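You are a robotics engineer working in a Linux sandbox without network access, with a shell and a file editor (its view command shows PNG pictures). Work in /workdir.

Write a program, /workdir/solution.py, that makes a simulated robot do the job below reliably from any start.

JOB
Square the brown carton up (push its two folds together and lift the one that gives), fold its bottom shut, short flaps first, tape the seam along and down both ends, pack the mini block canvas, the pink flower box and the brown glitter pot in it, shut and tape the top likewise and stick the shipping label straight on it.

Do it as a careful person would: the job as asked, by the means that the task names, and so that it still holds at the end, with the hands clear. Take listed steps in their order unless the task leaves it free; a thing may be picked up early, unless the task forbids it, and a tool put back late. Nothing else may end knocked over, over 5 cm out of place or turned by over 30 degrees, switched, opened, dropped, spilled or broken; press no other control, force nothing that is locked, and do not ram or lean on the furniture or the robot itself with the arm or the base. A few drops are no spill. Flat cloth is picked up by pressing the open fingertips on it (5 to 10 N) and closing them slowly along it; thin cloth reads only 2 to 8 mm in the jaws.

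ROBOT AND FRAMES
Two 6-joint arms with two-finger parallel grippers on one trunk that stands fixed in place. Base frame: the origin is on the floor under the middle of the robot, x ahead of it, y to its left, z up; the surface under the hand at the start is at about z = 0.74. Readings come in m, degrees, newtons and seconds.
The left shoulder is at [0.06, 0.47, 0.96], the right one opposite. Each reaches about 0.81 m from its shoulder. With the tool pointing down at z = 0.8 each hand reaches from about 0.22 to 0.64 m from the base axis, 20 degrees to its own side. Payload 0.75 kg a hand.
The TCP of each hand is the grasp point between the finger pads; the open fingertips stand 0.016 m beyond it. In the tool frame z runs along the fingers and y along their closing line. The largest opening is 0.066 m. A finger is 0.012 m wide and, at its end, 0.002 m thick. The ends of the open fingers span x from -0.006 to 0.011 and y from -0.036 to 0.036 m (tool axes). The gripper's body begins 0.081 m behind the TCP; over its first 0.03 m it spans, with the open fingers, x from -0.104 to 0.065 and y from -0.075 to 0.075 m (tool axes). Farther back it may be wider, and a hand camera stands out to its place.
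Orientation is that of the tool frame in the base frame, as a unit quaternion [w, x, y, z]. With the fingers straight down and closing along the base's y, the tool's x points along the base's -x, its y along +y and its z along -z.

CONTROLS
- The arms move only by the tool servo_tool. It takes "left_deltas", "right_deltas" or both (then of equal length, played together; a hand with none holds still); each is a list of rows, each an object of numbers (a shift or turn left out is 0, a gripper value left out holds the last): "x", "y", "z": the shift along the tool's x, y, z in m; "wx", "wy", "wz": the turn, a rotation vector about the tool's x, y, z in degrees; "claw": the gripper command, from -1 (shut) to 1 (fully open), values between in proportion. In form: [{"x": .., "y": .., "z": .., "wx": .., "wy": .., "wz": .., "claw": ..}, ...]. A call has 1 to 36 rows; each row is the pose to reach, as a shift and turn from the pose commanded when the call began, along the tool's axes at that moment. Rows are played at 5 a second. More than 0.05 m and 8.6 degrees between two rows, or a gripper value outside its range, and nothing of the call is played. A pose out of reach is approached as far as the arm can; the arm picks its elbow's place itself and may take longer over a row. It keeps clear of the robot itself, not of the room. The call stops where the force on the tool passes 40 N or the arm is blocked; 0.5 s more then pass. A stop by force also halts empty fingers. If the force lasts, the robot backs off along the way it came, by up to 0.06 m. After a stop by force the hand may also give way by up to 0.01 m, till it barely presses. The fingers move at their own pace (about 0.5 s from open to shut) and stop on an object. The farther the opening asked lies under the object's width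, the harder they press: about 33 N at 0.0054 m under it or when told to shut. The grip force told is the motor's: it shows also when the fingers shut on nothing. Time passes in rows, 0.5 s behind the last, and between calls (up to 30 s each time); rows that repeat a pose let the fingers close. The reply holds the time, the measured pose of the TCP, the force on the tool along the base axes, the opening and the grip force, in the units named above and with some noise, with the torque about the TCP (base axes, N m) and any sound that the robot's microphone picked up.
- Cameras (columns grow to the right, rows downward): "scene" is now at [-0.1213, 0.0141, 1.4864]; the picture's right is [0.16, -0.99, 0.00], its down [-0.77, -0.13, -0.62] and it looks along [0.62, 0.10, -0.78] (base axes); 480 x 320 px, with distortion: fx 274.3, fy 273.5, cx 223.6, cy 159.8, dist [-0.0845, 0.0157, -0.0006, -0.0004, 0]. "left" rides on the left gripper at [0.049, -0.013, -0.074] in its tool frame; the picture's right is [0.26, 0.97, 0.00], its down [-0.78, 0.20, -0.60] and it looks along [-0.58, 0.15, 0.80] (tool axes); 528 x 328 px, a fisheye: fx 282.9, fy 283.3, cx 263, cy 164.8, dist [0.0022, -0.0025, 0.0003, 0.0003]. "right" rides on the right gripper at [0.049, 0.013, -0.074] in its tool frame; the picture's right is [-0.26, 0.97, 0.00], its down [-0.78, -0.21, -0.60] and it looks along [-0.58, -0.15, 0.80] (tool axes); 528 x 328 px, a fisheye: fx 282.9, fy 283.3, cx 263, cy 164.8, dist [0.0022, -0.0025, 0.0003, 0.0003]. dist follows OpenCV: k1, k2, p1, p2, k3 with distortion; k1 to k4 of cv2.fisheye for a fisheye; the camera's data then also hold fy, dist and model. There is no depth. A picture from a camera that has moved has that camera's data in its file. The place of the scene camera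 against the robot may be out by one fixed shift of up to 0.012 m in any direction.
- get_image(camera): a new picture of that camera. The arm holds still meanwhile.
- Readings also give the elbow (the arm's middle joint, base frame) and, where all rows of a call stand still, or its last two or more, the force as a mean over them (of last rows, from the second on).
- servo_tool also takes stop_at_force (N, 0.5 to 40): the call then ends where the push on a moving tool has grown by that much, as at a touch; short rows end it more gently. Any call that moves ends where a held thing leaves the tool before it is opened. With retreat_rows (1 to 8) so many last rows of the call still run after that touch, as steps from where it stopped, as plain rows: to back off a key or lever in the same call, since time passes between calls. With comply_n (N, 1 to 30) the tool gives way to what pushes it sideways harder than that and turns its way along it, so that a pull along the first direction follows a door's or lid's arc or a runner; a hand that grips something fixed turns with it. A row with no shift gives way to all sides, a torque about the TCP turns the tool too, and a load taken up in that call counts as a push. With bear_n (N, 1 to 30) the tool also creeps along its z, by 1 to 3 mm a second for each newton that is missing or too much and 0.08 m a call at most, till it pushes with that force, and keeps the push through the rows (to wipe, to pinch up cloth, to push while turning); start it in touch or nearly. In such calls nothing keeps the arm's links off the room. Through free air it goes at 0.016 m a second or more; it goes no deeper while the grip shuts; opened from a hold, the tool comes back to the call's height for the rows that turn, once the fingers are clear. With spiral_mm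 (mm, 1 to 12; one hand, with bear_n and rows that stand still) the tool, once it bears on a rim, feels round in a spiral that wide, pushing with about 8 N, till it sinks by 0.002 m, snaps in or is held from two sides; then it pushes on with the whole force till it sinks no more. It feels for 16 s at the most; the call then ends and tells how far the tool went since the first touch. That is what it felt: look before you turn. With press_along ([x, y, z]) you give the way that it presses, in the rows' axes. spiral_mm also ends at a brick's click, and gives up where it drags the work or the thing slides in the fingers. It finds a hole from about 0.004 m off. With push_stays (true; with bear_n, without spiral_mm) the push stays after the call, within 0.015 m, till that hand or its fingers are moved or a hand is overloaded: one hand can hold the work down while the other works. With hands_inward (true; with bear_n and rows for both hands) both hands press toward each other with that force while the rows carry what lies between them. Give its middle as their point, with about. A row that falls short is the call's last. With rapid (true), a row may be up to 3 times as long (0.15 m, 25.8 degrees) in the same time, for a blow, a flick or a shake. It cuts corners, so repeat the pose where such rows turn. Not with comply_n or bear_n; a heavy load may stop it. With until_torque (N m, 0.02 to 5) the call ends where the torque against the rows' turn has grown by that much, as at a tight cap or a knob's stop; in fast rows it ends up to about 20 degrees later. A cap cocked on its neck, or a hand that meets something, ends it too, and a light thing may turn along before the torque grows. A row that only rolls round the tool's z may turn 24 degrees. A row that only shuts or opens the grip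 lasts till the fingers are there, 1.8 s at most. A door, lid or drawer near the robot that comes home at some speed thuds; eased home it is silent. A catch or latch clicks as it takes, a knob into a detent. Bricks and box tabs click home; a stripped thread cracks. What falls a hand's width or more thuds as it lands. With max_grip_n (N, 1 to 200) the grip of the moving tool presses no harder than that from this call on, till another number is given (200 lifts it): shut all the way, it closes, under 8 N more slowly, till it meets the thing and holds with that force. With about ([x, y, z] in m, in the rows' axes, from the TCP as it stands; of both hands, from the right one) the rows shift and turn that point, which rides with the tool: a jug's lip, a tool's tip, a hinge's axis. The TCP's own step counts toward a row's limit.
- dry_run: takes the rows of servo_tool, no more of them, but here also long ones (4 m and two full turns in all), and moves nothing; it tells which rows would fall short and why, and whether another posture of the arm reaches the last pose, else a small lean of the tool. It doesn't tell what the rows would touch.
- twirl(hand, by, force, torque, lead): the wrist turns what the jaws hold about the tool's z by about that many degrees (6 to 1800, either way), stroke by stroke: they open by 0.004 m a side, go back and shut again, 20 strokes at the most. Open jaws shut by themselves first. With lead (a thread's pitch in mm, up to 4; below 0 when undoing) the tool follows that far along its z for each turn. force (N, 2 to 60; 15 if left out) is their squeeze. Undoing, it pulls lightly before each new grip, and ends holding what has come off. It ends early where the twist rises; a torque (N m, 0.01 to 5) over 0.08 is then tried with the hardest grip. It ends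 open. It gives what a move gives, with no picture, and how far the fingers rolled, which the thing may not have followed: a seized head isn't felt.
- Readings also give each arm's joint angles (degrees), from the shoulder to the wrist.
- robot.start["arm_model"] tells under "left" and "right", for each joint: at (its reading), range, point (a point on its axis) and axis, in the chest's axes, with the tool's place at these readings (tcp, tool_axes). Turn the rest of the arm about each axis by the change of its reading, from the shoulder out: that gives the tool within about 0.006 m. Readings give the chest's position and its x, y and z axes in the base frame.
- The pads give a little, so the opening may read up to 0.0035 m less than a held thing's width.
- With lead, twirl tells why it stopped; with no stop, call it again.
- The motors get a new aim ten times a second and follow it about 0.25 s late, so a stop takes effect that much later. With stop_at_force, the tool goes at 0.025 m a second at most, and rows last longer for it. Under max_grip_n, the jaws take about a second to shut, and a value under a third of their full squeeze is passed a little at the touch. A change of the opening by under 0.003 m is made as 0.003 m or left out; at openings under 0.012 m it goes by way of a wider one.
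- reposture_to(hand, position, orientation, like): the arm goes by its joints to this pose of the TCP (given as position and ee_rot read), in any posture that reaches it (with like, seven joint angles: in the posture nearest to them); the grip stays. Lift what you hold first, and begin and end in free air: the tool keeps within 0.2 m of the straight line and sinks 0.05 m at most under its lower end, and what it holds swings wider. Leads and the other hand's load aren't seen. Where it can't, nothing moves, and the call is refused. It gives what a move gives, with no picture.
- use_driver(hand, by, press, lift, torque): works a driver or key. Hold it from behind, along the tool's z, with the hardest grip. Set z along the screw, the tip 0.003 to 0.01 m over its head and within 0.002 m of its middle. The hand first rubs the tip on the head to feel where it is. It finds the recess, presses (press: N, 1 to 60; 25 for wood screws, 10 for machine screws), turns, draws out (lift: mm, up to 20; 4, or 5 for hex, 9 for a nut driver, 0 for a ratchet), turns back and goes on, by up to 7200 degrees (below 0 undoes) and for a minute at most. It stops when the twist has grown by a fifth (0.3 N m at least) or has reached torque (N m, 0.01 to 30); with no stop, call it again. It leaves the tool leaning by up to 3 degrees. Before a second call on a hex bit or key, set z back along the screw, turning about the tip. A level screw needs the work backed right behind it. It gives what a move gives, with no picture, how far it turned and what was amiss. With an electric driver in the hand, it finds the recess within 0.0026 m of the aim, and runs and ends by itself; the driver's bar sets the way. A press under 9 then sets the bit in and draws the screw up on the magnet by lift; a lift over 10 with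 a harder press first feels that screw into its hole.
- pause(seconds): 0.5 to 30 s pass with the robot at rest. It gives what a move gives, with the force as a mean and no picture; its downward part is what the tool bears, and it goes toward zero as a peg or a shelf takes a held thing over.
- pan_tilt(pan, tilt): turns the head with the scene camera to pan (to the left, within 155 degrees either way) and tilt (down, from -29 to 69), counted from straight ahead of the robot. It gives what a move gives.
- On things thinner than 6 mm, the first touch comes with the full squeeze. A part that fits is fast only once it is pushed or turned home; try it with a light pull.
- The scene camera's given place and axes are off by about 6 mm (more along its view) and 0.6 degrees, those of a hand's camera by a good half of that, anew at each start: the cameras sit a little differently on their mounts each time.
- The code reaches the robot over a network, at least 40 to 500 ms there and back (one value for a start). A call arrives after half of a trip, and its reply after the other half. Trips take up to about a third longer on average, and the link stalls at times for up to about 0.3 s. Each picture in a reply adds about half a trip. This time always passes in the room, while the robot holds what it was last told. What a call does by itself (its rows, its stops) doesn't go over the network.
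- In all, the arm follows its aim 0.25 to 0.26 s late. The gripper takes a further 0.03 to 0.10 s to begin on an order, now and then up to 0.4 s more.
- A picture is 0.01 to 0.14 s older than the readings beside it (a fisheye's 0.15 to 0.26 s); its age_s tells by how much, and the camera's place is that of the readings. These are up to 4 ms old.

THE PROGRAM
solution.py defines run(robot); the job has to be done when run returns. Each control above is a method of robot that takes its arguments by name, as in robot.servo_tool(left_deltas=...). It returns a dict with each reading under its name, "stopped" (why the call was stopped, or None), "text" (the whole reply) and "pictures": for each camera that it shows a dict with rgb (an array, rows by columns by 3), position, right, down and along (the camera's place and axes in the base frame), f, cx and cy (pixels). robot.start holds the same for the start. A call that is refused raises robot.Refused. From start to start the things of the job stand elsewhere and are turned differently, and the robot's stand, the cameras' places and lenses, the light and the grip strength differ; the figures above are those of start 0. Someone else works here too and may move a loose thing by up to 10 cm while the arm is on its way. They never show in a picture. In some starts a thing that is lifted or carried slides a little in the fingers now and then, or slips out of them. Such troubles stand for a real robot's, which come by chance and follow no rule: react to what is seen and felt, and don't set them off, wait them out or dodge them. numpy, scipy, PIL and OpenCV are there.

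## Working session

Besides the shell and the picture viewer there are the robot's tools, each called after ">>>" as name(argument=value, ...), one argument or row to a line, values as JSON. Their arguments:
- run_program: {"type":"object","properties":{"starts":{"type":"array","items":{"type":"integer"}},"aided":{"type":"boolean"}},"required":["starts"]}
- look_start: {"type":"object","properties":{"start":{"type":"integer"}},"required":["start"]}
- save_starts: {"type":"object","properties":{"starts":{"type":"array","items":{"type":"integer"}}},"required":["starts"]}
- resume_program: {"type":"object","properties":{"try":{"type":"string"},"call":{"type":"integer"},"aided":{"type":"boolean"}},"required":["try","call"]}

Start 0 reads:
time: 0.0
left_position: [0.3337, 0.1125, 0.9819]
left_ee_rot: [-0.005, 0.002, 1.0, 0.006]
left_ft_force: [0.2, -0.7, 0.2]
left_ft_torque: [0.02, -0.02, -0.02]
left_finger_gap: 0.0661
left_finger_force: 0.1
left_joint angles: [52.5, 19.5, 0.0, 78.4, 0.0, 83.1, 52.2]
left_elbow: [0.1551, 0.346, 1.2231]
right_position: [0.3653, -0.2014, 1.0476]
right_ee_rot: [-0.006, -0.002, 1.0, -0.006]
right_ft_force: [-0.2, -0.2, 0.7]
right_ft_torque: [0.01, 0.04, 0.02]
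right_finger_gap: 0.0661
right_finger_force: 0.0
right_joint angles: [41.4, 9.8, 0.0, 79.8, 0.0, 91.3, 41.1]
right_elbow: [0.1421, -0.3972, 1.2451]
chest position: [0.0001, -0.0001, 0.9601]
chest axes: [[1.0, 0.0, 0.0], [0.0, 1.0, 0.0], [0.0, 0.0, 1.0]]
head pan, tilt: [9.4, 51.3]
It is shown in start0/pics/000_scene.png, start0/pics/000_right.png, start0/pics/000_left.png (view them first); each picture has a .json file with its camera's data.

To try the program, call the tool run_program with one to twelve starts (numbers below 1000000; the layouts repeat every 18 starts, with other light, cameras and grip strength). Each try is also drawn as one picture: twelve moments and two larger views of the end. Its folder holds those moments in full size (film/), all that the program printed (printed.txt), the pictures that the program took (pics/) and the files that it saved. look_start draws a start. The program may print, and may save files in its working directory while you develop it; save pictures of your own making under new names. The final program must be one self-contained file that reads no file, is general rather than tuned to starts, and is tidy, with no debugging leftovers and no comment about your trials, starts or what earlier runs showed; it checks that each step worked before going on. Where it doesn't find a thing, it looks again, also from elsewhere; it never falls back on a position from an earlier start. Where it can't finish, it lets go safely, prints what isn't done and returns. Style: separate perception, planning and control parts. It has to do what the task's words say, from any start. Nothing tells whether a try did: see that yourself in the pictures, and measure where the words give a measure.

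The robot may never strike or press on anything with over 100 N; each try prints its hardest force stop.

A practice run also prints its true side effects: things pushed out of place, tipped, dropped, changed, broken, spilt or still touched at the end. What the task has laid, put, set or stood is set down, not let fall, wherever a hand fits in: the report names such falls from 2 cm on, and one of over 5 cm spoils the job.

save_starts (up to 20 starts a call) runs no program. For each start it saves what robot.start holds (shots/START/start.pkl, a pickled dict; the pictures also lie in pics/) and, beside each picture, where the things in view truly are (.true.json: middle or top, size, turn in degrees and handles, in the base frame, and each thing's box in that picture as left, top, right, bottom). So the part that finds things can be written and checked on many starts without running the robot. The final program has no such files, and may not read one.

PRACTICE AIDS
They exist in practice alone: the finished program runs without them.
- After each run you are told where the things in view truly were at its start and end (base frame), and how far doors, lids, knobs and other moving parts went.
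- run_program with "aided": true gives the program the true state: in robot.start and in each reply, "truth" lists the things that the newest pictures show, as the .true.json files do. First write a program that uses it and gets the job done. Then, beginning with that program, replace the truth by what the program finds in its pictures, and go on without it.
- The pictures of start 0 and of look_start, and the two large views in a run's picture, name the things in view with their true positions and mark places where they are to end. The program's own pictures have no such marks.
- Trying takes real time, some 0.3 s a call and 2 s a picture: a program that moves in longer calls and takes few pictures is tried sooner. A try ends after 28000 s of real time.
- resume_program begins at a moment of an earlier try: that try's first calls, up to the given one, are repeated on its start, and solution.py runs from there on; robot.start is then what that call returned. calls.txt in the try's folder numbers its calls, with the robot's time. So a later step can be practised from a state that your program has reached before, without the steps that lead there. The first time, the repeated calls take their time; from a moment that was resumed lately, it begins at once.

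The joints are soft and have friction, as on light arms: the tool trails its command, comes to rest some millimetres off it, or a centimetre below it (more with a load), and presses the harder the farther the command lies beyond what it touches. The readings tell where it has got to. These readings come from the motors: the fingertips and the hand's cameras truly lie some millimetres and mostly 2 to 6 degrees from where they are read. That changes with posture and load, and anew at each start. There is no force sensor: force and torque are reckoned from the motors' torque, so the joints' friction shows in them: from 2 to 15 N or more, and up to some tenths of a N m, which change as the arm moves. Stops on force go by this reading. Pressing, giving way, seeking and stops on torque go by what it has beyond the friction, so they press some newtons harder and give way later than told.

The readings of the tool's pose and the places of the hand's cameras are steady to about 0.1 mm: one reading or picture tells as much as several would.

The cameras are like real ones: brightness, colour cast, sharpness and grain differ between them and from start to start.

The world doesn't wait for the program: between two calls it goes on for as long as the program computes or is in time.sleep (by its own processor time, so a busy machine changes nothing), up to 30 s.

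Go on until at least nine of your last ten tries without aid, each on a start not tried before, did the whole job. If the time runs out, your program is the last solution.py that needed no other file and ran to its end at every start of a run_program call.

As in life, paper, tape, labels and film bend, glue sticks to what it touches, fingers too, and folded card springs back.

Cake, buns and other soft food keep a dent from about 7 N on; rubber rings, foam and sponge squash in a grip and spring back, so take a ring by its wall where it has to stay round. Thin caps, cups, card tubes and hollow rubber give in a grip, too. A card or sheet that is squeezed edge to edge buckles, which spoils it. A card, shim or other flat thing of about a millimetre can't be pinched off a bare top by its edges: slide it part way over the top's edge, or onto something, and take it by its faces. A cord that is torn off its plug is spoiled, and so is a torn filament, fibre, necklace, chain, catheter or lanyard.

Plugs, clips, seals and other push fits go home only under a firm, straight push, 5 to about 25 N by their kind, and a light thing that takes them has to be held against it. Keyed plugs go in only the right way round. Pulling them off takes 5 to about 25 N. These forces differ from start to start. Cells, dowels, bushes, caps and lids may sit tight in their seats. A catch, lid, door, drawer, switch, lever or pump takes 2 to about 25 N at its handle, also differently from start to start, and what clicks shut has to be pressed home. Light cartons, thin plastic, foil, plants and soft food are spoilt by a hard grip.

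```bash
cd /workdir; ls -laR . | head -50; cat start0/pics/*.json; nproc; free -g; python3 -V; pip list 2>/dev/null
```

```text
.:
total 16
drwxr-xr-x  4 agent agent 4096 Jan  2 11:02 .
drwxr-xr-x 22 root  root  4096 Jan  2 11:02 ..
drwxr-xr-x  2 agent agent 4096 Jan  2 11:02 pics
drwxr-xr-x  3 agent agent 4096 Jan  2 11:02 start0

./pics:
total 8
drwxr-xr-x 2 agent agent 4096 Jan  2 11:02 .
drwxr-xr-x 4 agent agent 4096 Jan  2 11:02 ..

./start0:
total 12
drwxr-xr-x 3 agent agent 4096 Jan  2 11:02 .
drwxr-xr-x 4 agent agent 4096 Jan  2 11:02 ..
drwxr-xr-x 2 agent agent 4096 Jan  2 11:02 pics

./start0/pics:
total 752
drwxr-xr-x 2 agent agent   4096 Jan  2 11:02 .
drwxr-xr-x 3 agent agent   4096 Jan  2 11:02 ..
-rw-r--r-- 1 agent agent    273 Jan  1  1970 000_left.json
-rw-r--r-- 1 agent agent 235983 Jan  1  1970 000_left.png
-rw-r--r-- 1 agent agent    274 Jan  1  1970 000_right.json
-rw-r--r-- 1 agent agent 284747 Jan  1  1970 000_right.png
-rw-r--r-- 1 agent agent    279 Jan  1  1970 000_scene.json
-rw-r--r-- 1 agent agent 221825 Jan  1  1970 000_scene.png
{"position": [0.2855, 0.0991, 1.0547], "right": [-0.2515, 0.9677, 0.0154], "down": [0.7828, 0.194, 0.5912], "along": [0.5691, 0.1607, -0.8064], "f": 282.9, "cx": 263.0, "cy": 164.8, "fy": 283.3, "dist": [0.0022, -0.0025, 0.0003, 0.0003], "model": "fisheye", "age_s": 0.202}{"position": [0.3164, -0.1877, 1.1203], "right": [0.2528, 0.9674, -0.014], "down": [0.7836, -0.1963, 0.5895], "along": [0.5676, -0.16, -0.8076], "f": 282.9, "cx": 263.0, "cy": 164.8, "fy": 283.3, "dist": [0.0022, -0.0025, 0.0003, 0.0003], "model": "fisheye", "age_s": 0.176}{"position": [-0.1213, 0.0141, 1.4864], "right": [0.1628, -0.9867, 0.0], "down": [-0.7704, -0.1271, -0.6247], "along": [0.6164, 0.1017, -0.7808], "f": 274.3, "cx": 223.6, "cy":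 159.8, "fy": 273.5, "dist": [-0.0845, 0.0157, -0.0006, -0.0004, 0], "model": "radial", "age_s": 0.052}2
               total        used        free      shared  buff/cache   available
Mem:               3           0           3           0           0           3
Swap:              0           0           0
Python 3.13.15
```

View /workdir/start0/pics/000_scene.png

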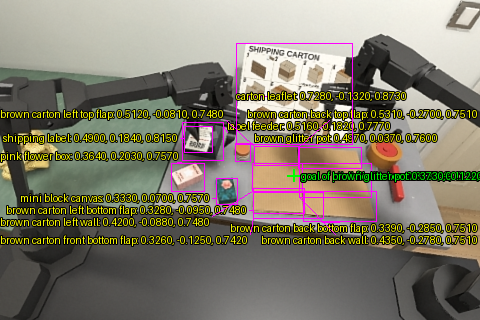

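View /workdir/start0/pics/000_right.png

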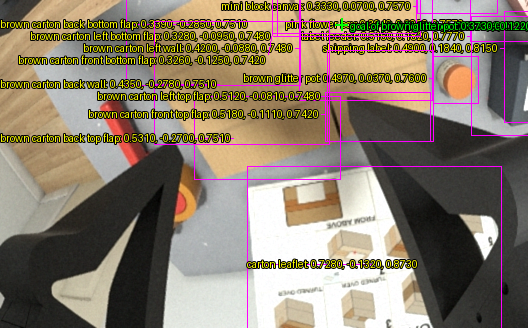

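View /workdir/start0/pics/000_left.png

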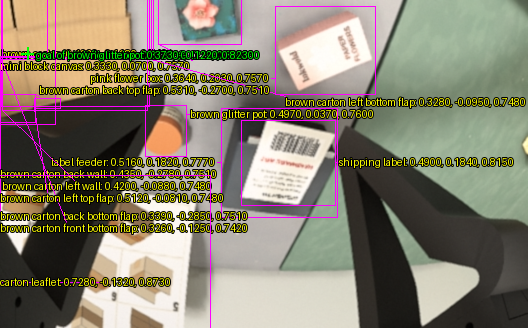

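>>> save_starts(
  starts=[0,1,2,3,4,5,6,7,8,9,10,11,12,13,14,15,16,17],
)

```text
shots/0: start.pkl, pics/000_scene.true.json, pics/000_right.true.json, pics/000_left.true.json
shots/1: start.pkl, pics/000_scene.true.json, pics/000_right.true.json, pics/000_left.true.json
shots/2: start.pkl, pics/000_scene.true.json, pics/000_right.true.json, pics/000_left.true.json
shots/3: start.pkl, pics/000_scene.true.json, pics/000_right.true.json, pics/000_left.true.json
shots/4: start.pkl, pics/000_scene.true.json, pics/000_right.true.json, pics/000_left.true.json
shots/5: start.pkl, pics/000_scene.true.json, pics/000_right.true.json, pics/000_left.true.json
shots/6: start.pkl, pics/000_scene.true.json, pics/000_right.true.json, pics/000_left.true.json
shots/7: start.pkl, pics/000_scene.true.json, pics/000_right.true.json, pics/000_left.true.json
shots/8: start.pkl, pics/000_scene.true.json, pics/000_right.true.json, pics/000_left.true.json
shots/9: start.pkl, pics/000_scene.true.json, pics/000_right.true.json, pics/000_left.true.json
shots/10: start.pkl, pics/000_scene.true.json, pics/000_right.true.json, pics/000_left.true.json
shots/11: start.pkl, pics/000_scene.true.json, pics/000_right.true.json, pics/000_left.true.json
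shots/12: start.pkl, pics/000_scene.true.json, pics/000_right.true.json, pics/000_left.true.json
shots/13: start.pkl, pics/000_scene.true.json, pics/000_right.true.json, pics/000_left.true.json
shots/14: start.pkl, pics/000_scene.true.json, pics/000_right.true.json, pics/000_left.true.json
shots/15: start.pkl, pics/000_scene.true.json, pics/000_right.true.json, pics/000_left.true.json
shots/16: start.pkl, pics/000_scene.true.json, pics/000_right.true.json, pics/000_left.true.json
shots/17: start.pkl, pics/000_scene.true.json, pics/000_right.true.json, pics/000_left.true.json
```

```bash
cd /workdir; ls -R shots/0; python3 -c "
import json,pickle
for c in ['scene','left','right']:
    print(c)
    d=json.load(open(f'shots/0/pics/000_{c}.true.json'))
    if isinstance(d,dict):
        for k,v in d.items(): print(k,v)
    else:
        for x in d: print(x)
s=pickle.load(open('shots/0/start.pkl','rb'))
for k,v in s.items():
    if k=='pictures':
        for c,p in v.items(): print(c,{a:(b if a!='rgb' else b.shape) for a,b in p.items()})
    else: print(k,v)
"; python3 -c "import numpy,scipy,cv2,PIL;print(numpy.__version__,scipy.__version__,cv2.__version__,PIL.__version__)"; python3 -c "import matplotlib; print(matplotlib.__version__)"; python3 -c "import mujoco"; which gcc g++
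```

```text
shots/0:
pics
start.pkl

shots/0/pics:
000_left.json
000_left.png
000_left.true.json
000_right.json
000_right.png
000_right.true.json
000_scene.json
000_scene.png
000_scene.true.json
scene
time_s 0.0
things [{'name': 'brown carton', 'centre': [0.422, -0.118, 0.742], 'size': [0.22, 0.111, 0.004], 'yaw': -86.0, 'tilt': 0, 'foot_top_z': [0.74, 0.743]}, {'name': 'mini block canvas', 'centre': [0.333, 0.07, 0.757], 'size': [0.056, 0.08, 0.035], 'yaw': -72.0, 'tilt': 0, 'foot_top_z': [0.74, 0.775], 'box': [216, 178, 237, 204]}, {'name': 'brown carton inside', 'top': [0.373, -0.122, 0.823], 'size': [0.208, 0.148], 'yaw': -86.0}, {'name': 'pink flower box', 'centre': [0.364, 0.203, 0.757], 'size': [0.052, 0.09, 0.034], 'yaw': -141.0, 'tilt': 0, 'foot_top_z': [0.74, 0.774], 'box': [171, 163, 204, 191]}, {'name': 'brown glitter pot', 'centre': [0.497, 0.037, 0.76], 'size': [0.052, 0.052, 0.04], 'yaw': -92.0, 'tilt': 0, 'foot_top_z': [0.74, 0.78], 'box': [235, 143, 250, 161]}, {'name': 'shipping label', 'centre': [0.49, 0.184, 0.815], 'size': [0.076, 0.114, 0.0], 'yaw': -94.0, 'tilt': 0, 'foot_top_z': [0.814, 0.816], 'box': [184, 126, 212, 152]}, {'name': 'label feeder', 'centre': [0.516, 0.182, 0.777], 'size': [0.12, 0.118, 0.075], 'yaw': -94.0, 'tilt': 0, 'foot_top_z': [0.74, 0.815], 'box': [182, 122, 223, 160]}, {'name': 'brown carton back bottom flap', 'centre': [0.339, -0.285, 0.751], 'handles': [[0.309, -0.323, 0.751]], 'moves': 'turns', 'axis': [0.08, -1.0, 0.0], 'pivot': [0.379, -0.282, 0.751], 'now': 0.0, 'shut_open': [90.0, 0.0], 'box': [303, 191, 376, 221]}, {'name': 'brown carton left bottom flap', 'centre': [0.328, -0.095, 0.748], 'handles': [[0.298, -0.123, 0.749]], 'moves': 'turns', 'axis': [0.08, -1.0, 0.03], 'pivot': [0.369, -0.092, 0.748], 'now': 0.0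, 'shut_open': [90.0, 0.0], 'box': [253, 188, 304, 213]}, {'name': 'brown carton back wall', 'centre': [0.435, -0.278, 0.751], 'moves': 'turns', 'axis': [-1.0, -0.08, 0.0], 'pivot': [0.443, -0.387, 0.749], 'now': 178.0, 'shut_open': [90.0, 0.0], 'box': [299, 163, 371, 197]}, {'name': 'brown carton left wall', 'centre': [0.42, -0.088, 0.748], 'moves': 'turns', 'axis': [-1.0, -0.08, 0.0], 'pivot': [0.426, -0.168, 0.749], 'now': 2.0, 'shut_open': [90.0, 0.0], 'box': [252, 163, 302, 191]}, {'name': 'brown carton front bottom flap', 'centre': [0.326, -0.125, 0.742], 'handles': [[0.291, -0.092, 0.742]], 'moves': 'turns', 'axis': [-0.08, 1.0, 0.0], 'pivot': [0.367, -0.122, 0.742], 'now': 0.0, 'shut_open': [90.0, 0.0], 'box': [253, 192, 323, 218]}, {'name': 'brown carton back top flap', 'centre': [0.531, -0.27, 0.751], 'handles': [[0.563, -0.268, 0.751]], 'moves': 'turns', 'axis': [-0.08, 1.0, 0.0], 'pivot': [0.49, -0.273, 0.751], 'now': 0.0, 'shut_open': [90.0, 0.0], 'box': [298, 147, 361, 168]}, {'name': 'brown carton left top flap', 'centre': [0.512, -0.081, 0.748], 'handles': [[0.544, -0.079, 0.748]], 'moves': 'turns', 'axis': [-0.08, 1.0, -0.03], 'pivot': [0.472, -0.084, 0.748], 'now': 0.0, 'shut_open': [90.0, 0.0], 'box': [254, 146, 299, 165]}, {'name': 'brown carton front top flap', 'centre': [0.518, -0.111, 0.742], 'handles': [[0.551, -0.108, 0.742]], 'moves': 'turns', 'axis': [0.08, -1.0, 0.0], 'pivot': [0.478, -0.114, 0.742], 'now': 0.0, 'shut_open': [90.0, 0.0]}, {'name': 'carton leaflet', 'centre': [0.728, -0.132, 0.873], 'size': [0.42, 0.193, 0.265], 'yaw': -94.0, 'tilt': 0, 'foot_top_z': [0.74, 1.005], 'box': [236, 43, 352, 144]}]
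left
time_s 0.0
things [{'name': 'brown carton', 'centre': [0.422, -0.118, 0.742], 'size': [0.22, 0.111, 0.004], 'yaw': -86.0, 'tilt': 0, 'foot_top_z': [0.74, 0.743], 'box': [1, -9, 149, 106]}, {'name': 'mini block canvas', 'centre': [0.333, 0.07, 0.757], 'size': [0.056, 0.08, 0.035], 'yaw': -72.0, 'tilt': 0, 'foot_top_z': [0.74, 0.775], 'box': [158, -44, 241, 44]}, {'name': 'brown carton inside', 'top': [0.373, -0.122, 0.823], 'size': [0.208, 0.148], 'yaw': -86.0}, {'name': 'pink flower box', 'centre': [0.364, 0.203, 0.757], 'size': [0.052, 0.09, 0.034], 'yaw': -141.0, 'tilt': 0, 'foot_top_z': [0.74, 0.774], 'box': [275, 6, 375, 94]}, {'name': 'brown glitter pot', 'centre': [0.497, 0.037, 0.76], 'size': [0.052, 0.052, 0.04], 'yaw': -92.0, 'tilt': 0, 'foot_top_z': [0.74, 0.78], 'box': [145, 105, 186, 156]}, {'name': 'shipping label', 'centre': [0.49, 0.184, 0.815], 'size': [0.076, 0.114, 0.0], 'yaw': -94.0, 'tilt': 0, 'foot_top_z': [0.814, 0.816], 'box': [241, 120, 335, 205]}, {'name': 'label feeder', 'centre': [0.516, 0.182, 0.777], 'size': [0.12, 0.118, 0.075], 'yaw': -94.0, 'tilt': 0, 'foot_top_z': [0.74, 0.815], 'box': [221, 108, 337, 217]}, {'name': 'brown carton back bottom flap', 'centre': [0.339, -0.285, 0.751], 'handles': [[0.309, -0.323, 0.751]], 'moves': 'turns', 'axis': [0.08, -1.0, 0.0], 'pivot': [0.379, -0.282, 0.751], 'now': 0.0, 'shut_open': [90.0, 0.0], 'box': [-46, -60, 47, 56]}, {'name': 'brown carton left bottom flap', 'centre': [0.328, -0.095, 0.748], 'handles': [[0.298, -0.123, 0.749]], 'moves': 'turns', 'axis': [0.08, -1.0, 0.03], 'pivot': [0.369, -0.092, 0.748], 'now': 0.0, 'shut_open': [90.0, 0.0], 'box': [-18, -83, 151, 59]}, {'name': 'brown carton back wall', 'centre': [0.435, -0.278, 0.751], 'moves': 'turns', 'axis': [-1.0, -0.08, 0.0], 'pivot':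 [0.443, -0.387, 0.749], 'now': 178.0, 'shut_open': [90.0, 0.0], 'box': [-56, -1, 55, 124]}, {'name': 'brown carton left wall', 'centre': [0.42, -0.088, 0.748], 'moves': 'turns', 'axis': [-1.0, -0.08, 0.0], 'pivot': [0.426, -0.168, 0.749], 'now': 2.0, 'shut_open': [90.0, 0.0], 'box': [2, -4, 147, 110]}, {'name': 'brown carton front bottom flap', 'centre': [0.326, -0.125, 0.742], 'handles': [[0.291, -0.092, 0.742]], 'moves': 'turns', 'axis': [-0.08, 1.0, 0.0], 'pivot': [0.367, -0.122, 0.742], 'now': 0.0, 'shut_open': [90.0, 0.0], 'box': [-21, -87, 153, 57]}, {'name': 'brown carton back top flap', 'centre': [0.531, -0.27, 0.751], 'handles': [[0.563, -0.268, 0.751]], 'moves': 'turns', 'axis': [-0.08, 1.0, 0.0], 'pivot': [0.49, -0.273, 0.751], 'now': 0.0, 'shut_open': [90.0, 0.0], 'box': [-30, 94, 35, 122]}, {'name': 'brown carton left top flap', 'centre': [0.512, -0.081, 0.748], 'handles': [[0.544, -0.079, 0.748]], 'moves': 'turns', 'axis': [-0.08, 1.0, -0.03], 'pivot': [0.472, -0.084, 0.748], 'now': 0.0, 'shut_open': [90.0, 0.0], 'box': [34, 98, 60, 108]}, {'name': 'brown carton front top flap', 'centre': [0.518, -0.111, 0.742], 'handles': [[0.551, -0.108, 0.742]], 'moves': 'turns', 'axis': [0.08, -1.0, 0.0], 'pivot': [0.478, -0.114, 0.742], 'now': 0.0, 'shut_open': [90.0, 0.0]}, {'name': 'carton leaflet', 'centre': [0.728, -0.132, 0.873], 'size': [0.42, 0.193, 0.265], 'yaw': -94.0, 'tilt': 0, 'foot_top_z': [0.74, 1.005], 'box': [-7, 175, 210, 389]}]
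right
time_s 0.0
things [{'name': 'brown carton', 'centre': [0.422, -0.118, 0.742], 'size': [0.22, 0.111, 0.004], 'yaw': -86.0, 'tilt': 0, 'foot_top_z': [0.74, 0.743]}, {'name': 'mini block canvas', 'centre': [0.333, 0.07, 0.757], 'size': [0.056, 0.08, 0.035], 'yaw': -72.0, 'tilt': 0, 'foot_top_z': [0.74, 0.775], 'box': [417, -84, 497, 13]}, {'name': 'brown carton inside', 'top': [0.373, -0.122, 0.823], 'size': [0.208, 0.148], 'yaw': -86.0}, {'name': 'pink flower box', 'centre': [0.364, 0.203, 0.757], 'size': [0.052, 0.09, 0.034], 'yaw': -141.0, 'tilt': 0, 'foot_top_z': [0.74, 0.774], 'box': [470, -80, 568, 41]}, {'name': 'brown glitter pot', 'centre': [0.497, 0.037, 0.76], 'size': [0.052, 0.052, 0.04], 'yaw': -92.0, 'tilt': 0, 'foot_top_z': [0.74, 0.78], 'box': [433, 56, 478, 103]}, {'name': 'shipping label', 'centre': [0.49, 0.184, 0.815], 'size': [0.076, 0.114, 0.0], 'yaw': -94.0, 'tilt': 0, 'foot_top_z': [0.814, 0.816], 'box': [504, 11, 576, 122]}, {'name': 'label feeder', 'centre': [0.516, 0.182, 0.777], 'size': [0.12, 0.118, 0.075], 'yaw': -94.0, 'tilt': 0, 'foot_top_z': [0.74, 0.815], 'box': [471, 16, 576, 135]}, {'name': 'brown carton back bottom flap', 'centre': [0.339, -0.285, 0.751], 'handles': [[0.309, -0.323, 0.751]], 'moves': 'turns', 'axis': [0.08, -1.0, 0.0], 'pivot': [0.379, -0.282, 0.751], 'now': 0.0, 'shut_open': [90.0, 0.0], 'box': [126, -35, 300, 85]}, {'name': 'brown carton left bottom flap', 'centre': [0.328, -0.095, 0.748], 'handles': [[0.298, -0.123, 0.749]], 'moves': 'turns', 'axis': [0.08, -1.0, 0.03], 'pivot': [0.369, -0.092, 0.748], 'now': 0.0, 'shut_open': [90.0, 0.0], 'box': [277, -81, 420, 36]}, {'name': 'brown carton back wall', 'centre': [0.435, -0.278, 0.751], 'moves': 'turns', 'axis': [-1.0, -0.08, 0.0], 'pivot': [0.443, -0.387, 0.749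], 'now': 178.0, 'shut_open': [90.0, 0.0], 'box': [154, 21, 329, 144]}, {'name': 'brown carton left wall', 'centre': [0.42, -0.088, 0.748], 'moves': 'turns', 'axis': [-1.0, -0.08, 0.0], 'pivot': [0.426, -0.168, 0.749], 'now': 2.0, 'shut_open': [90.0, 0.0], 'box': [299, -25, 432, 100]}, {'name': 'brown carton front bottom flap', 'centre': [0.326, -0.125, 0.742], 'handles': [[0.291, -0.092, 0.742]], 'moves': 'turns', 'axis': [-0.08, 1.0, 0.0], 'pivot': [0.367, -0.122, 0.742], 'now': 0.0, 'shut_open': [90.0, 0.0], 'box': [272, -82, 416, 33]}, {'name': 'brown carton back top flap', 'centre': [0.531, -0.27, 0.751], 'handles': [[0.563, -0.268, 0.751]], 'moves': 'turns', 'axis': [-0.08, 1.0, 0.0], 'pivot': [0.49, -0.273, 0.751], 'now': 0.0, 'shut_open': [90.0, 0.0], 'box': [194, 96, 340, 179]}, {'name': 'brown carton left top flap', 'centre': [0.512, -0.081, 0.748], 'handles': [[0.544, -0.079, 0.748]], 'moves': 'turns', 'axis': [-0.08, 1.0, -0.03], 'pivot': [0.472, -0.084, 0.748], 'now': 0.0, 'shut_open': [90.0, 0.0], 'box': [327, 50, 433, 141]}, {'name': 'brown carton front top flap', 'centre': [0.518, -0.111, 0.742], 'handles': [[0.551, -0.108, 0.742]], 'moves': 'turns', 'axis': [0.08, -1.0, 0.0], 'pivot': [0.478, -0.114, 0.742], 'now': 0.0, 'shut_open': [90.0, 0.0], 'box': [325, 92, 430, 141]}, {'name': 'carton leaflet', 'centre': [0.728, -0.132, 0.873], 'size': [0.42, 0.193, 0.265], 'yaw': -94.0, 'tilt': 0, 'foot_top_z': [0.74, 1.005], 'box': [247, 166, 501, 360]}]
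stopped None
text time: 0.0
left_position: [0.3337, 0.1125, 0.9819]
left_ee_rot: [-0.005, 0.002, 1.0, 0.006]
left_ft_force: [0.2, -0.7, 0.2]
left_ft_torque: [0.02, -0.02, -0.02]
left_finger_gap: 0.0661
left_finger_force: 0.1
left_joint angles: [52.5, 19.5, 0.0, 78.4, 0.0, 83.1, 52.2]
left_elbow: [0.1551, 0.346, 1.2231]
right_position: [0.3653, -0.2014, 1.0476]
right_ee_rot: [-0.006, -0.002, 1.0, -0.006]
right_ft_force: [-0.2, -0.2, 0.7]
right_ft_torque: [0.01, 0.04, 0.02]
right_finger_gap: 0.0661
right_finger_force: 0.0
right_joint angles: [41.4, 9.8, 0.0, 79.8, 0.0, 91.3, 41.1]
right_elbow: [0.1421, -0.3972, 1.2451]
chest position: [0.0001, -0.0001, 0.9601]
chest axes: [[1.0, 0.0, 0.0], [0.0, 1.0, 0.0], [0.0, 0.0, 1.0]]
head pan, tilt: [9.4, 51.3]
time 0.0
left_position [0.3337, 0.1125, 0.9819]
left_ee_rot [-0.005, 0.002, 1.0, 0.006]
left_ft_force [0.2, -0.7, 0.2]
left_ft_torque [0.02, -0.02, -0.02]
left_finger_gap 0.0661
left_finger_force 0.1
left_joint angles [52.5, 19.5, 0.0, 78.4, 0.0, 83.1, 52.2]
left_elbow [0.1551, 0.346, 1.2231]
right_position [0.3653, -0.2014, 1.0476]
right_ee_rot [-0.006, -0.002, 1.0, -0.006]
right_ft_force [-0.2, -0.2, 0.7]
right_ft_torque [0.01, 0.04, 0.02]
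right_finger_gap 0.0661
right_finger_force 0.0
right_joint angles [41.4, 9.8, 0.0, 79.8, 0.0, 91.3, 41.1]
right_elbow [0.1421, -0.3972, 1.2451]
chest position [0.0001, -0.0001, 0.9601]
chest axes [[1.0, 0.0, 0.0], [0.0, 1.0, 0.0], [0.0, 0.0, 1.0]]
head pan, tilt [9.4, 51.3]
scene {'position': array([-0.1213,  0.0141,  1.4864]), 'right': array([ 0.1628, -0.9867,  0.    ]), 'down': array([-0.7704, -0.1271, -0.6247]), 'along': array([ 0.6164,  0.1017, -0.7808]), 'f': 274.3, 'cx': 223.6, 'cy': 159.8, 'fy': 273.5, 'dist': array([-0.0845,  0.0157, -0.0006, -0.0004,  0.    ]), 'model': 'radial', 'age_s': 0.052, 'rgb': (320, 480, 3)}
right {'position': array([ 0.3164, -0.1877,  1.1203]), 'right': array([ 0.2528,  0.9674, -0.014 ]), 'down': array([ 0.7836, -0.1963,  0.5895]), 'along': array([ 0.5676, -0.16  , -0.8076]), 'f': 282.9, 'cx': 263.0, 'cy': 164.8, 'fy': 283.3, 'dist': array([ 0.0022, -0.0025,  0.0003,  0.0003]), 'model': 'fisheye', 'age_s': 0.176, 'rgb': (328, 528, 3)}
left {'position': array([0.2855, 0.0991, 1.0547]), 'right': array([-0.2515,  0.9677,  0.0154]), 'down': array([0.7828, 0.194 , 0.5912]), 'along': array([ 0.5691,  0.1607, -0.8064]), 'f': 282.9, 'cx': 263.0, 'cy': 164.8, 'fy': 283.3, 'dist': array([ 0.0022, -0.0025,  0.0003,  0.0003]), 'model': 'fisheye', 'age_s': 0.202, 'rgb': (328, 528, 3)}
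arm_model {'left': {'at': [52.53, 19.52, 0.0, 78.38, 0.03, 83.06, 52.24], 'range': [[-175.0, 175.0], [-104.0, 70.0], [0.0, 0.0], [2.0, 178.0], [-175.0, 175.0], [-105.0, 126.0], [-175.0, 175.0]], 'point': [[0.06, 0.47, -0.048], [0.06, 0.47, 0.0], [0.06, 0.47, 0.0], [0.1551, 0.3459, 0.2629], [0.2756, 0.1887, 0.2354], [0.3359, 0.11, 0.2217], [0.3348, 0.1114, 0.1169]], 'axis': [[0.0, 0.0, -1.0], [0.7937, 0.6083, 0.0], [0.0, 0.0, 0.0], [0.7937, 0.6083, 0.0], [-0.6026, 0.7862, 0.1374], [0.7936, 0.6084, -0.0006], [0.0106, -0.0129, 0.9999]], 'slides': [False, False, False, False, False, False, False], 'tcp': [0.3338, 0.1126, 0.0219], 'tool_axes': [[-0.9999, 0.0041, 0.0099], [0.0043, 0.9999, 0.0129], [-0.0098, 0.0129, -0.9999]]}, 'right': {'at': [41.36, 9.83, 0.0, 79.82, -0.01, 91.34, 41.1], 'range': [[-175.0, 175.0], [-104.0, 70.0], [0.0, 0.0], [2.0, 178.0], [-175.0, 175.0], [-105.0, 126.0], [-175.0, 175.0]], 'point': [[0.06, -0.47, -0.0481], [0.06, -0.47, 0.0], [0.06, -0.47, 0.0], [0.1425, -0.3974, 0.2854], [0.2926, -0.2652, 0.2866], [0.3677, -0.1992, 0.2873], [0.3663, -0.2004, 0.1825]], 'axis': [[0.0, 0.0, 1.0], [-0.6607, 0.7506, 0.0], [0.0, 0.0, 0.0], [-0.6607, 0.7506, 0.0], [0.7506, 0.6607, 0.0061], [-0.6607, 0.7506, -0.0001], [-0.013, -0.0116, -0.9998]], 'slides': [False, False, False, False, False, False, False], 'tcp': [0.3652, -0.2015, 0.0875], 'tool_axes': [[-0.9999, -0.0035, 0.0122], [-0.0037, 0.9999, -0.0115], [-0.0122, -0.0116, -0.9999]]}}
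2.3.5 1.16.1 4.12.0 12.3.0Traceback (most recent call last):
  File "<string>", line 1, in <module>
    import matplotlib; print(matplotlib.__version__)
    ^^^^^^^^^^^^^^^^^
ModuleNotFoundError: No module named 'matplotlib'
which: no gcc in (/usr/local/sbin:/usr/local/bin:/usr/sbin:/usr/bin:/sbin:/bin)
which: no g++ in (/usr/local/sbin:/usr/local/bin:/usr/sbin:/usr/bin:/sbin:/bin)
```

>>> look_start(
  start=1,
)

```text
time: 0.0
left_position: [0.3248, 0.1375, 0.9916]
left_ee_rot: [-0.005, 0.001, 1.0, 0.007]
left_ft_force: [-0.5, -0.2, -1.4]
left_ft_torque: [0.0, 0.01, 0.0]
left_finger_gap: 0.0659
left_finger_force: 0.0
left_joint angles: [51.4, 14.3, 0.0, 84.2, 0.0, 82.5, 51.2]
left_elbow: [0.1421, 0.3672, 1.2361]
right_position: [0.3302, -0.1243, 1.0537]
right_ee_rot: [-0.005, -0.004, 1.0, -0.005]
right_ft_force: [0.0, -1.1, 0.2]
right_ft_torque: [-0.02, -0.04, 0.01]
right_finger_gap: 0.0659
right_finger_force: 0.1
right_joint angles: [52.0, 16.5, 0.0, 69.1, 0.1, 95.2, 51.5]
right_elbow: [0.1479, -0.358, 1.2311]
chest position: [0.0, 0.0, 0.9599]
chest axes: [[1.0, 0.0004, 0.0], [-0.0004, 1.0, 0.0], [0.0, 0.0, 1.0]]
head pan, tilt: [10.5, 44.7]
pictures: runs/002_start1/pics/000_scene.png, runs/002_start1/pics/000_right.png, runs/002_start1/pics/000_left.png
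```

```bash
cd /workdir; mkdir -p v; python3 -c "
import pickle,numpy as np,cv2
ims=[]
for i in range(18):
    s=pickle.load(open(f'shots/{i}/start.pkl','rb'))
    im=s['pictures']['scene']['rgb'][:,:,::-1].copy()
    cv2.putText(im,str(i),(5,20),0,0.7,(0,0,255),2)
    ims.append(im)
for k in range(2):
    cv2.imwrite(f'v/all{k}.png',np.vstack([np.hstack(ims[k*9+3*r:k*9+3*r+3]) for r in range(3)]))
s=pickle.load(open(f'shots/0/start.pkl','rb'))
im=s['pictures']['scene']['rgb'][:,:,::-1]
cv2.imwrite('v/s0.png',cv2.resize(im[30:250,150:450],None,fx=4,fy=4,interpolation=cv2.INTER_CUBIC))
"; python3 -c "import mujoco; print(mujoco.__version__)"
```

```text
3.10.0
```

View /workdir/v/s0.png

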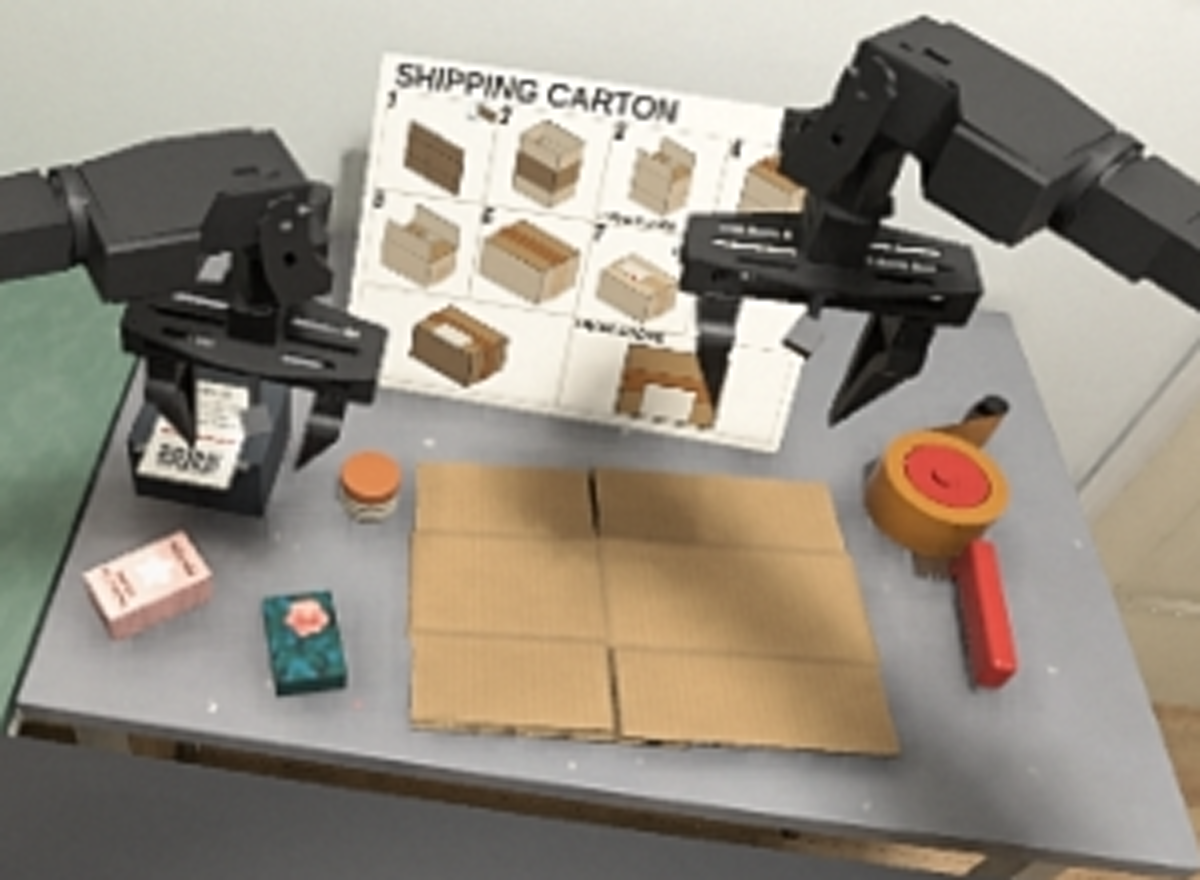

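View /workdir/v/all0.png

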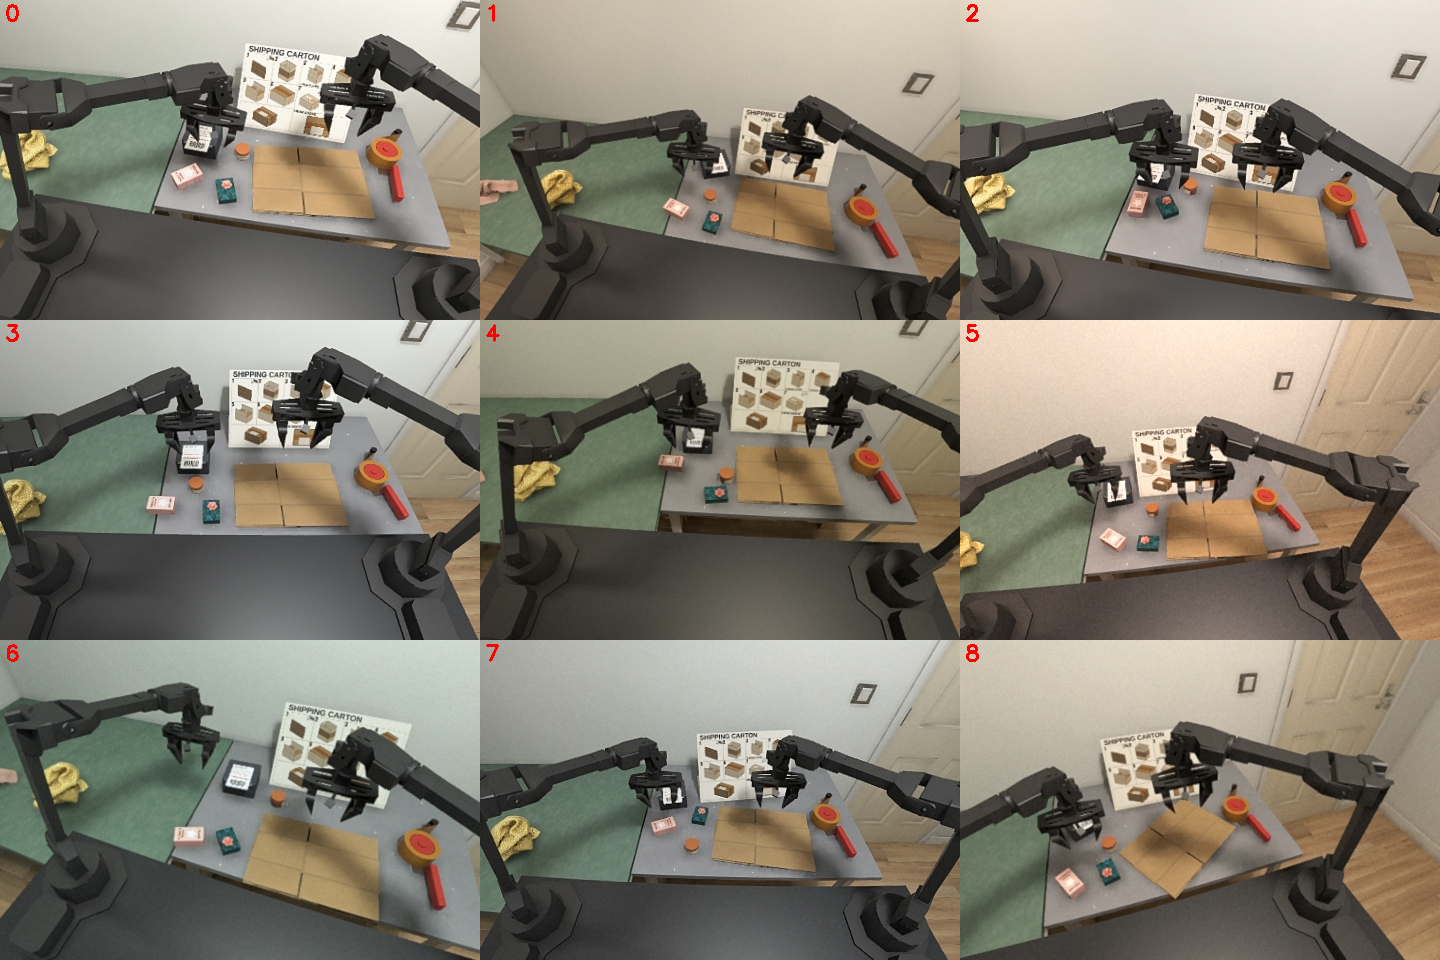

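View /workdir/v/all1.png

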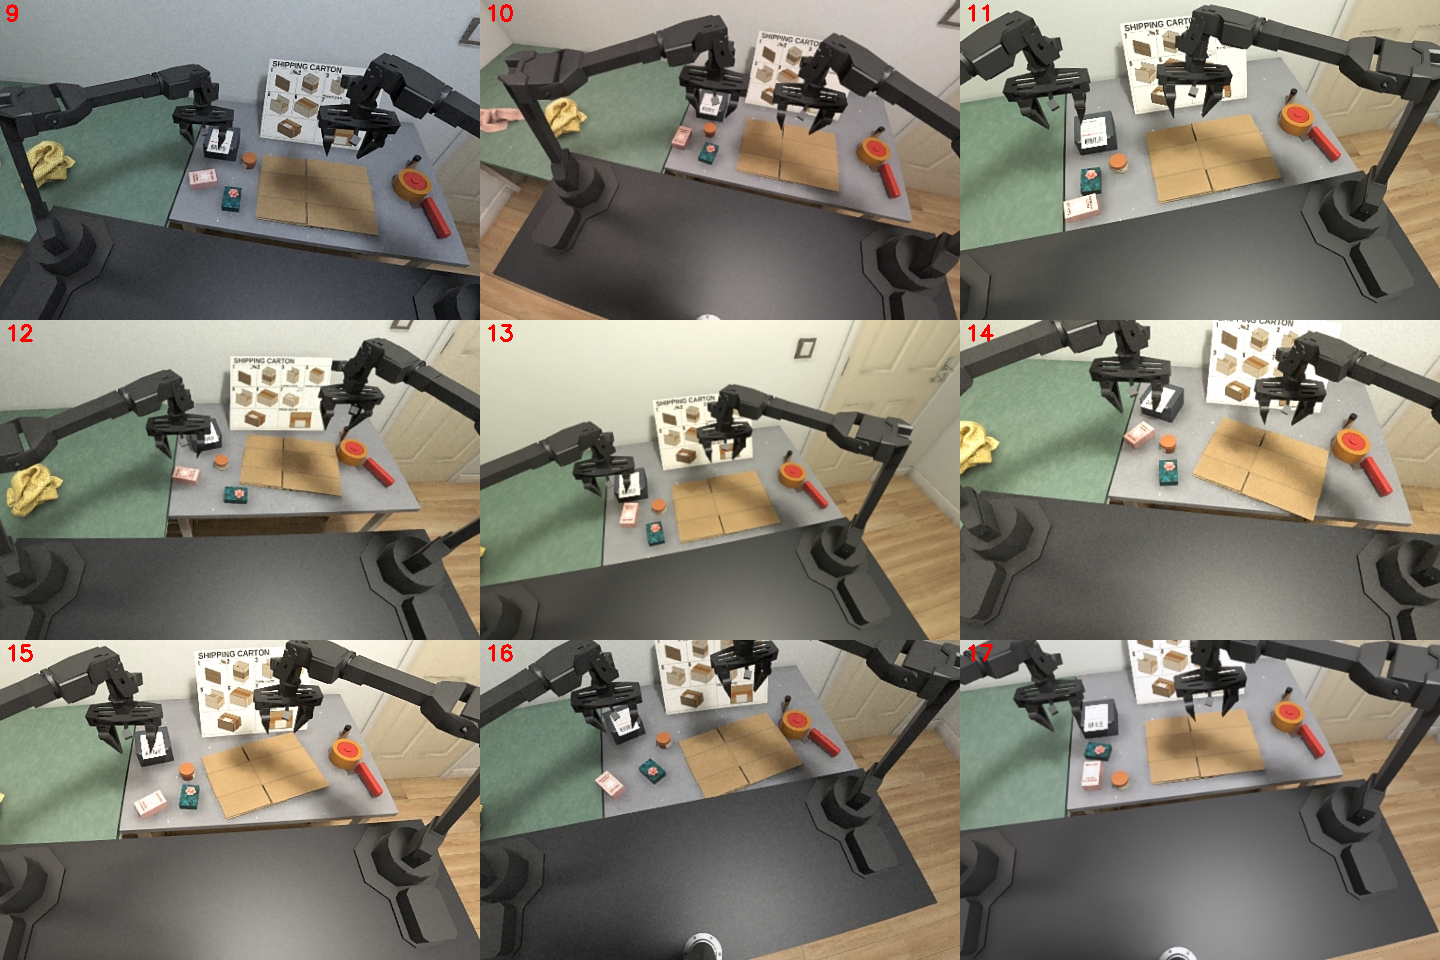

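```bash
cd /workdir; python3 -c "
import json,pickle,numpy as np
for i in range(18):
    d={}
    for c in ['scene','left','right']:
        for t in json.load(open(f'shots/{i}/pics/000_{c}.true.json'))['things']: d[t['name']]=t
    print(i,end=' ')
    for k,n in [('brown carton','C'),('brown carton inside','in'),('mini block canvas','cv'),('pink flower box','pk'),('brown glitter pot','pot'),('shipping label','lab'),('label feeder','fd'),('carton leaflet','lf')]:
        t=d.get(k)
        if t: print(n,t.get('centre',t.get('top')),t['yaw'],end=' | ')
    print()
    if i<2: print([(k,t.get('size')) for k,t in d.items()])
    s=pickle.load(open(f'shots/{i}/start.pkl','rb'))
    p=s['pictures']['scene']; print('    ',p['position'],p['f'],s['head pan, tilt'],s['chest position'],s['arm_model']['left']['point'][1],s['arm_model']['right']['point'][1], [d[k]['size'] for k in ['brown carton','brown carton inside']])
"

```

```text
0 C [0.422, -0.118, 0.742] -86.0 | in [0.373, -0.122, 0.823] -86.0 | cv [0.333, 0.07, 0.757] -72.0 | pk [0.364, 0.203, 0.757] -141.0 | pot [0.497, 0.037, 0.76] -92.0 | lab [0.49, 0.184, 0.815] -94.0 | fd [0.516, 0.182, 0.777] -94.0 | lf [0.728, -0.132, 0.873] -94.0 | 
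[('brown carton', [0.22, 0.111, 0.004]), ('mini block canvas', [0.056, 0.08, 0.035]), ('brown carton inside', [0.208, 0.148]), ('pink flower box', [0.052, 0.09, 0.034]), ('brown glitter pot', [0.052, 0.052, 0.04]), ('shipping label', [0.076, 0.114, 0.0]), ('label feeder', [0.12, 0.118, 0.075]), ('brown carton back bottom flap', None), ('brown carton left bottom flap', None), ('brown carton back wall', None), ('brown carton left wall', None), ('brown carton front bottom flap', None), ('brown carton back top flap', None), ('brown carton left top flap', None), ('brown carton front top flap', None), ('carton leaflet', [0.42, 0.193, 0.265])]
     [-0.1213  0.0141  1.4864] 274.3 [9.4, 51.3] [0.0001, -0.0001, 0.9601] [0.06, 0.47, 0.0] [0.06, -0.47, 0.0] [[0.22, 0.111, 0.004], [0.208, 0.148]]
1 C [0.413, -0.122, 0.742] -94.0 | in [0.364, -0.119, 0.823] -94.0 | cv [0.299, 0.066, 0.757] -100.0 | pk [0.326, 0.215, 0.757] 162.0 | pot [0.41, 0.093, 0.76] -62.0 | lab [0.556, 0.093, 0.815] -69.0 | fd [0.58, 0.102, 0.777] -69.0 | lf [0.667, -0.206, 0.873] -90.0 | 
[('brown carton', [0.22, 0.111, 0.004]), ('mini block canvas', [0.056, 0.08, 0.035]), ('brown carton inside', [0.208, 0.148]), ('pink flower box', [0.052, 0.09, 0.034]), ('brown glitter pot', [0.052, 0.052, 0.04]), ('shipping label', [0.076, 0.114, 0.0]), ('brown carton left bottom flap', None), ('brown carton front bottom flap', None), ('brown carton left wall', None), ('label feeder', [0.12, 0.118, 0.075]), ('brown carton back bottom flap', None), ('brown carton back wall', None), ('brown carton left top flap', None), ('brown carton front top flap', None), ('brown carton back top flap', None), ('carton leaflet', [0.42, 0.193, 0.265])]
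     [-0.1144  0.0171  1.4968] 218.9 [10.5, 44.7] [0.0, 0.0, 0.9599] [0.06, 0.47, 0.0] [0.06, -0.47, 0.0] [[0.22, 0.111, 0.004], [0.208, 0.148]]
2 C [0.442, -0.074, 0.742] -91.0 | in [0.392, -0.073, 0.823] -91.0 | cv [0.443, 0.182, 0.757] -56.0 | pk [0.431, 0.28, 0.757] 92.0 | pot [0.541, 0.116, 0.76] 159.0 | lab [0.549, 0.256, 0.815] -94.0 | fd [0.575, 0.254, 0.777] -94.0 | lf [0.715, -0.061, 0.873] -95.0 | 
     [-0.1119  0.0173  1.501 ] 269.9 [10.3, 42.3] [-0.0001, 0.0001, 0.9601] [0.06, 0.47, 0.0] [0.06, -0.47, 0.0] [[0.22, 0.111, 0.004], [0.208, 0.148]]
3 C [0.385, -0.14, 0.742] -90.0 | in [0.335, -0.14, 0.823] -90.0 | cv [0.3, 0.05, 0.757] -87.0 | pk [0.321, 0.221, 0.757] 178.0 | pot [0.404, 0.107, 0.76] -8.0 | lab [0.495, 0.125, 0.815] -90.0 | fd [0.521, 0.125, 0.777] -90.0 | 
     [-1.2180e-01  1.0000e-04  1.4843e+00] 255.3 [0.1, 52.7] [-0.0, 0.0001, 0.96] [0.06, 0.47, 0.0] [0.06, -0.47, 0.0] [[0.22, 0.111, 0.004], [0.208, 0.148]]
4 C [0.485, -0.19, 0.742] -90.0 | in [0.435, -0.19, 0.823] -90.0 | cv [0.368, -0.006, 0.757] -172.0 | pk [0.5, 0.171, 0.757] -3.0 | pot [0.449, -0.041, 0.76] 13.0 | lab [0.595, 0.075, 0.815] -90.0 | fd [0.621, 0.075, 0.777] -90.0 | 
     [-0.1231  0.0061  1.4831] 250.2 [4.1, 53.6] [-0.0, -0.0001, 0.9598] [0.06, 0.47, 0.0] [0.06, -0.47, 0.0] [[0.22, 0.111, 0.004], [0.208, 0.148]]
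5 C [0.394, -0.133, 0.742] -96.0 | in [0.344, -0.128, 0.823] -96.0 | cv [0.339, 0.051, 0.757] -9.0 | pk [0.368, 0.184, 0.757] 142.0 | pot [0.496, 0.029, 0.76] 166.0 | lab [0.578, 0.176, 0.815] -83.0 | fd [0.604, 0.179, 0.777] -83.0 | lf [0.691, -0.123, 0.873] -90.0 | 
     [-0.112  -0.0123  1.4994] 218.7 [-7.4, 43.2] [0.0001, -0.0, 0.9599] [0.06, 0.47, 0.0] [0.06, -0.47, 0.0] [[0.22, 0.111, 0.004], [0.208, 0.148]]
6 C [0.375, -0.004, 0.742] -90.0 | in [0.326, -0.004, 0.823] -90.0 | cv [0.35, 0.185, 0.757] 127.0 | pk [0.322, 0.303, 0.757] -160.0 | pot [0.572, 0.075, 0.76] 75.0 | lab [0.581, 0.219, 0.815] -87.0 | fd [0.607, 0.22, 0.777] -87.0 | 
     [-0.1216  0.0302  1.4914] 282.6 [19.4, 48.1] [-0.0, 0.0002, 0.96] [0.06, 0.47, 0.0] [0.06, -0.47, 0.0] [[0.22, 0.111, 0.004], [0.208, 0.148]]
7 C [0.435, -0.122, 0.742] -97.0 | in [0.386, -0.116, 0.823] -97.0 | cv [0.516, 0.05, 0.757] -101.0 | pk [0.45, 0.194, 0.757] 22.0 | pot [0.358, 0.074, 0.76] -139.0 | lab [0.584, 0.172, 0.815] -79.0 | fd [0.61, 0.177, 0.777] -79.0 | lf [0.723, -0.143, 0.873] -82.0 | 
     [-0.1141  0.0036  1.4949] 227.1 [2.2, 46.0] [-0.0001, -0.0001, 0.9599] [0.06, 0.47, 0.0] [0.06, -0.47, 0.0] [[0.22, 0.111, 0.004], [0.208, 0.148]]
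8 C [0.398, -0.131, 0.742] -56.0 | in [0.357, -0.159, 0.823] -56.0 | cv [0.378, 0.075, 0.757] 105.0 | pk [0.366, 0.199, 0.757] 122.0 | pot [0.486, 0.058, 0.76] -24.0 | lab [0.595, 0.144, 0.815] -64.0 | fd [0.618, 0.155, 0.777] -64.0 | 
     [-0.1156 -0.0273  1.4987] 249.5 [-16.6, 43.6] [-0.0001, 0.0, 0.96] [0.06, 0.47, 0.0] [0.06, -0.47, 0.0] [[0.22, 0.111, 0.004], [0.208, 0.148]]
9 C [0.435, -0.09, 0.742] -90.0 | in [0.385, -0.09, 0.823] -90.0 | cv [0.35, 0.1, 0.757] -87.0 | pk [0.408, 0.21, 0.757] -159.0 | pot [0.517, 0.065, 0.76] 143.0 | lab [0.545, 0.175, 0.815] -90.0 | fd [0.571, 0.175, 0.777] -90.0 | 
     [-0.1187  0.017   1.4904] 266.3 [10.9, 48.8] [-0.0, -0.0002, 0.9601] [0.06, 0.47, 0.0] [0.06, -0.47, 0.0] [[0.22, 0.111, 0.004], [0.208, 0.148]]
10 in [0.385, -0.09, 0.823] -90.0 | cv [0.344, 0.134, 0.757] -97.0 | pk [0.387, 0.254, 0.757] 86.0 | pot [0.45, 0.155, 0.76] 126.0 | lab [0.545, 0.175, 0.815] -90.0 | fd [0.571, 0.175, 0.777] -90.0 | Traceback (most recent call last):
  File "<string>", line 14, in <module>
    p=s['pictures']['scene']; print('    ',p['position'],p['f'],s['head pan, tilt'],s['chest position'],s['arm_model']['left']['point'][1],s['arm_model']['right']['point'][1], [d[k]['size'] for k in ['brown carton','brown carton inside']])
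                                                                                                                                                                                 ~^^^
KeyError: 'brown carton'
```

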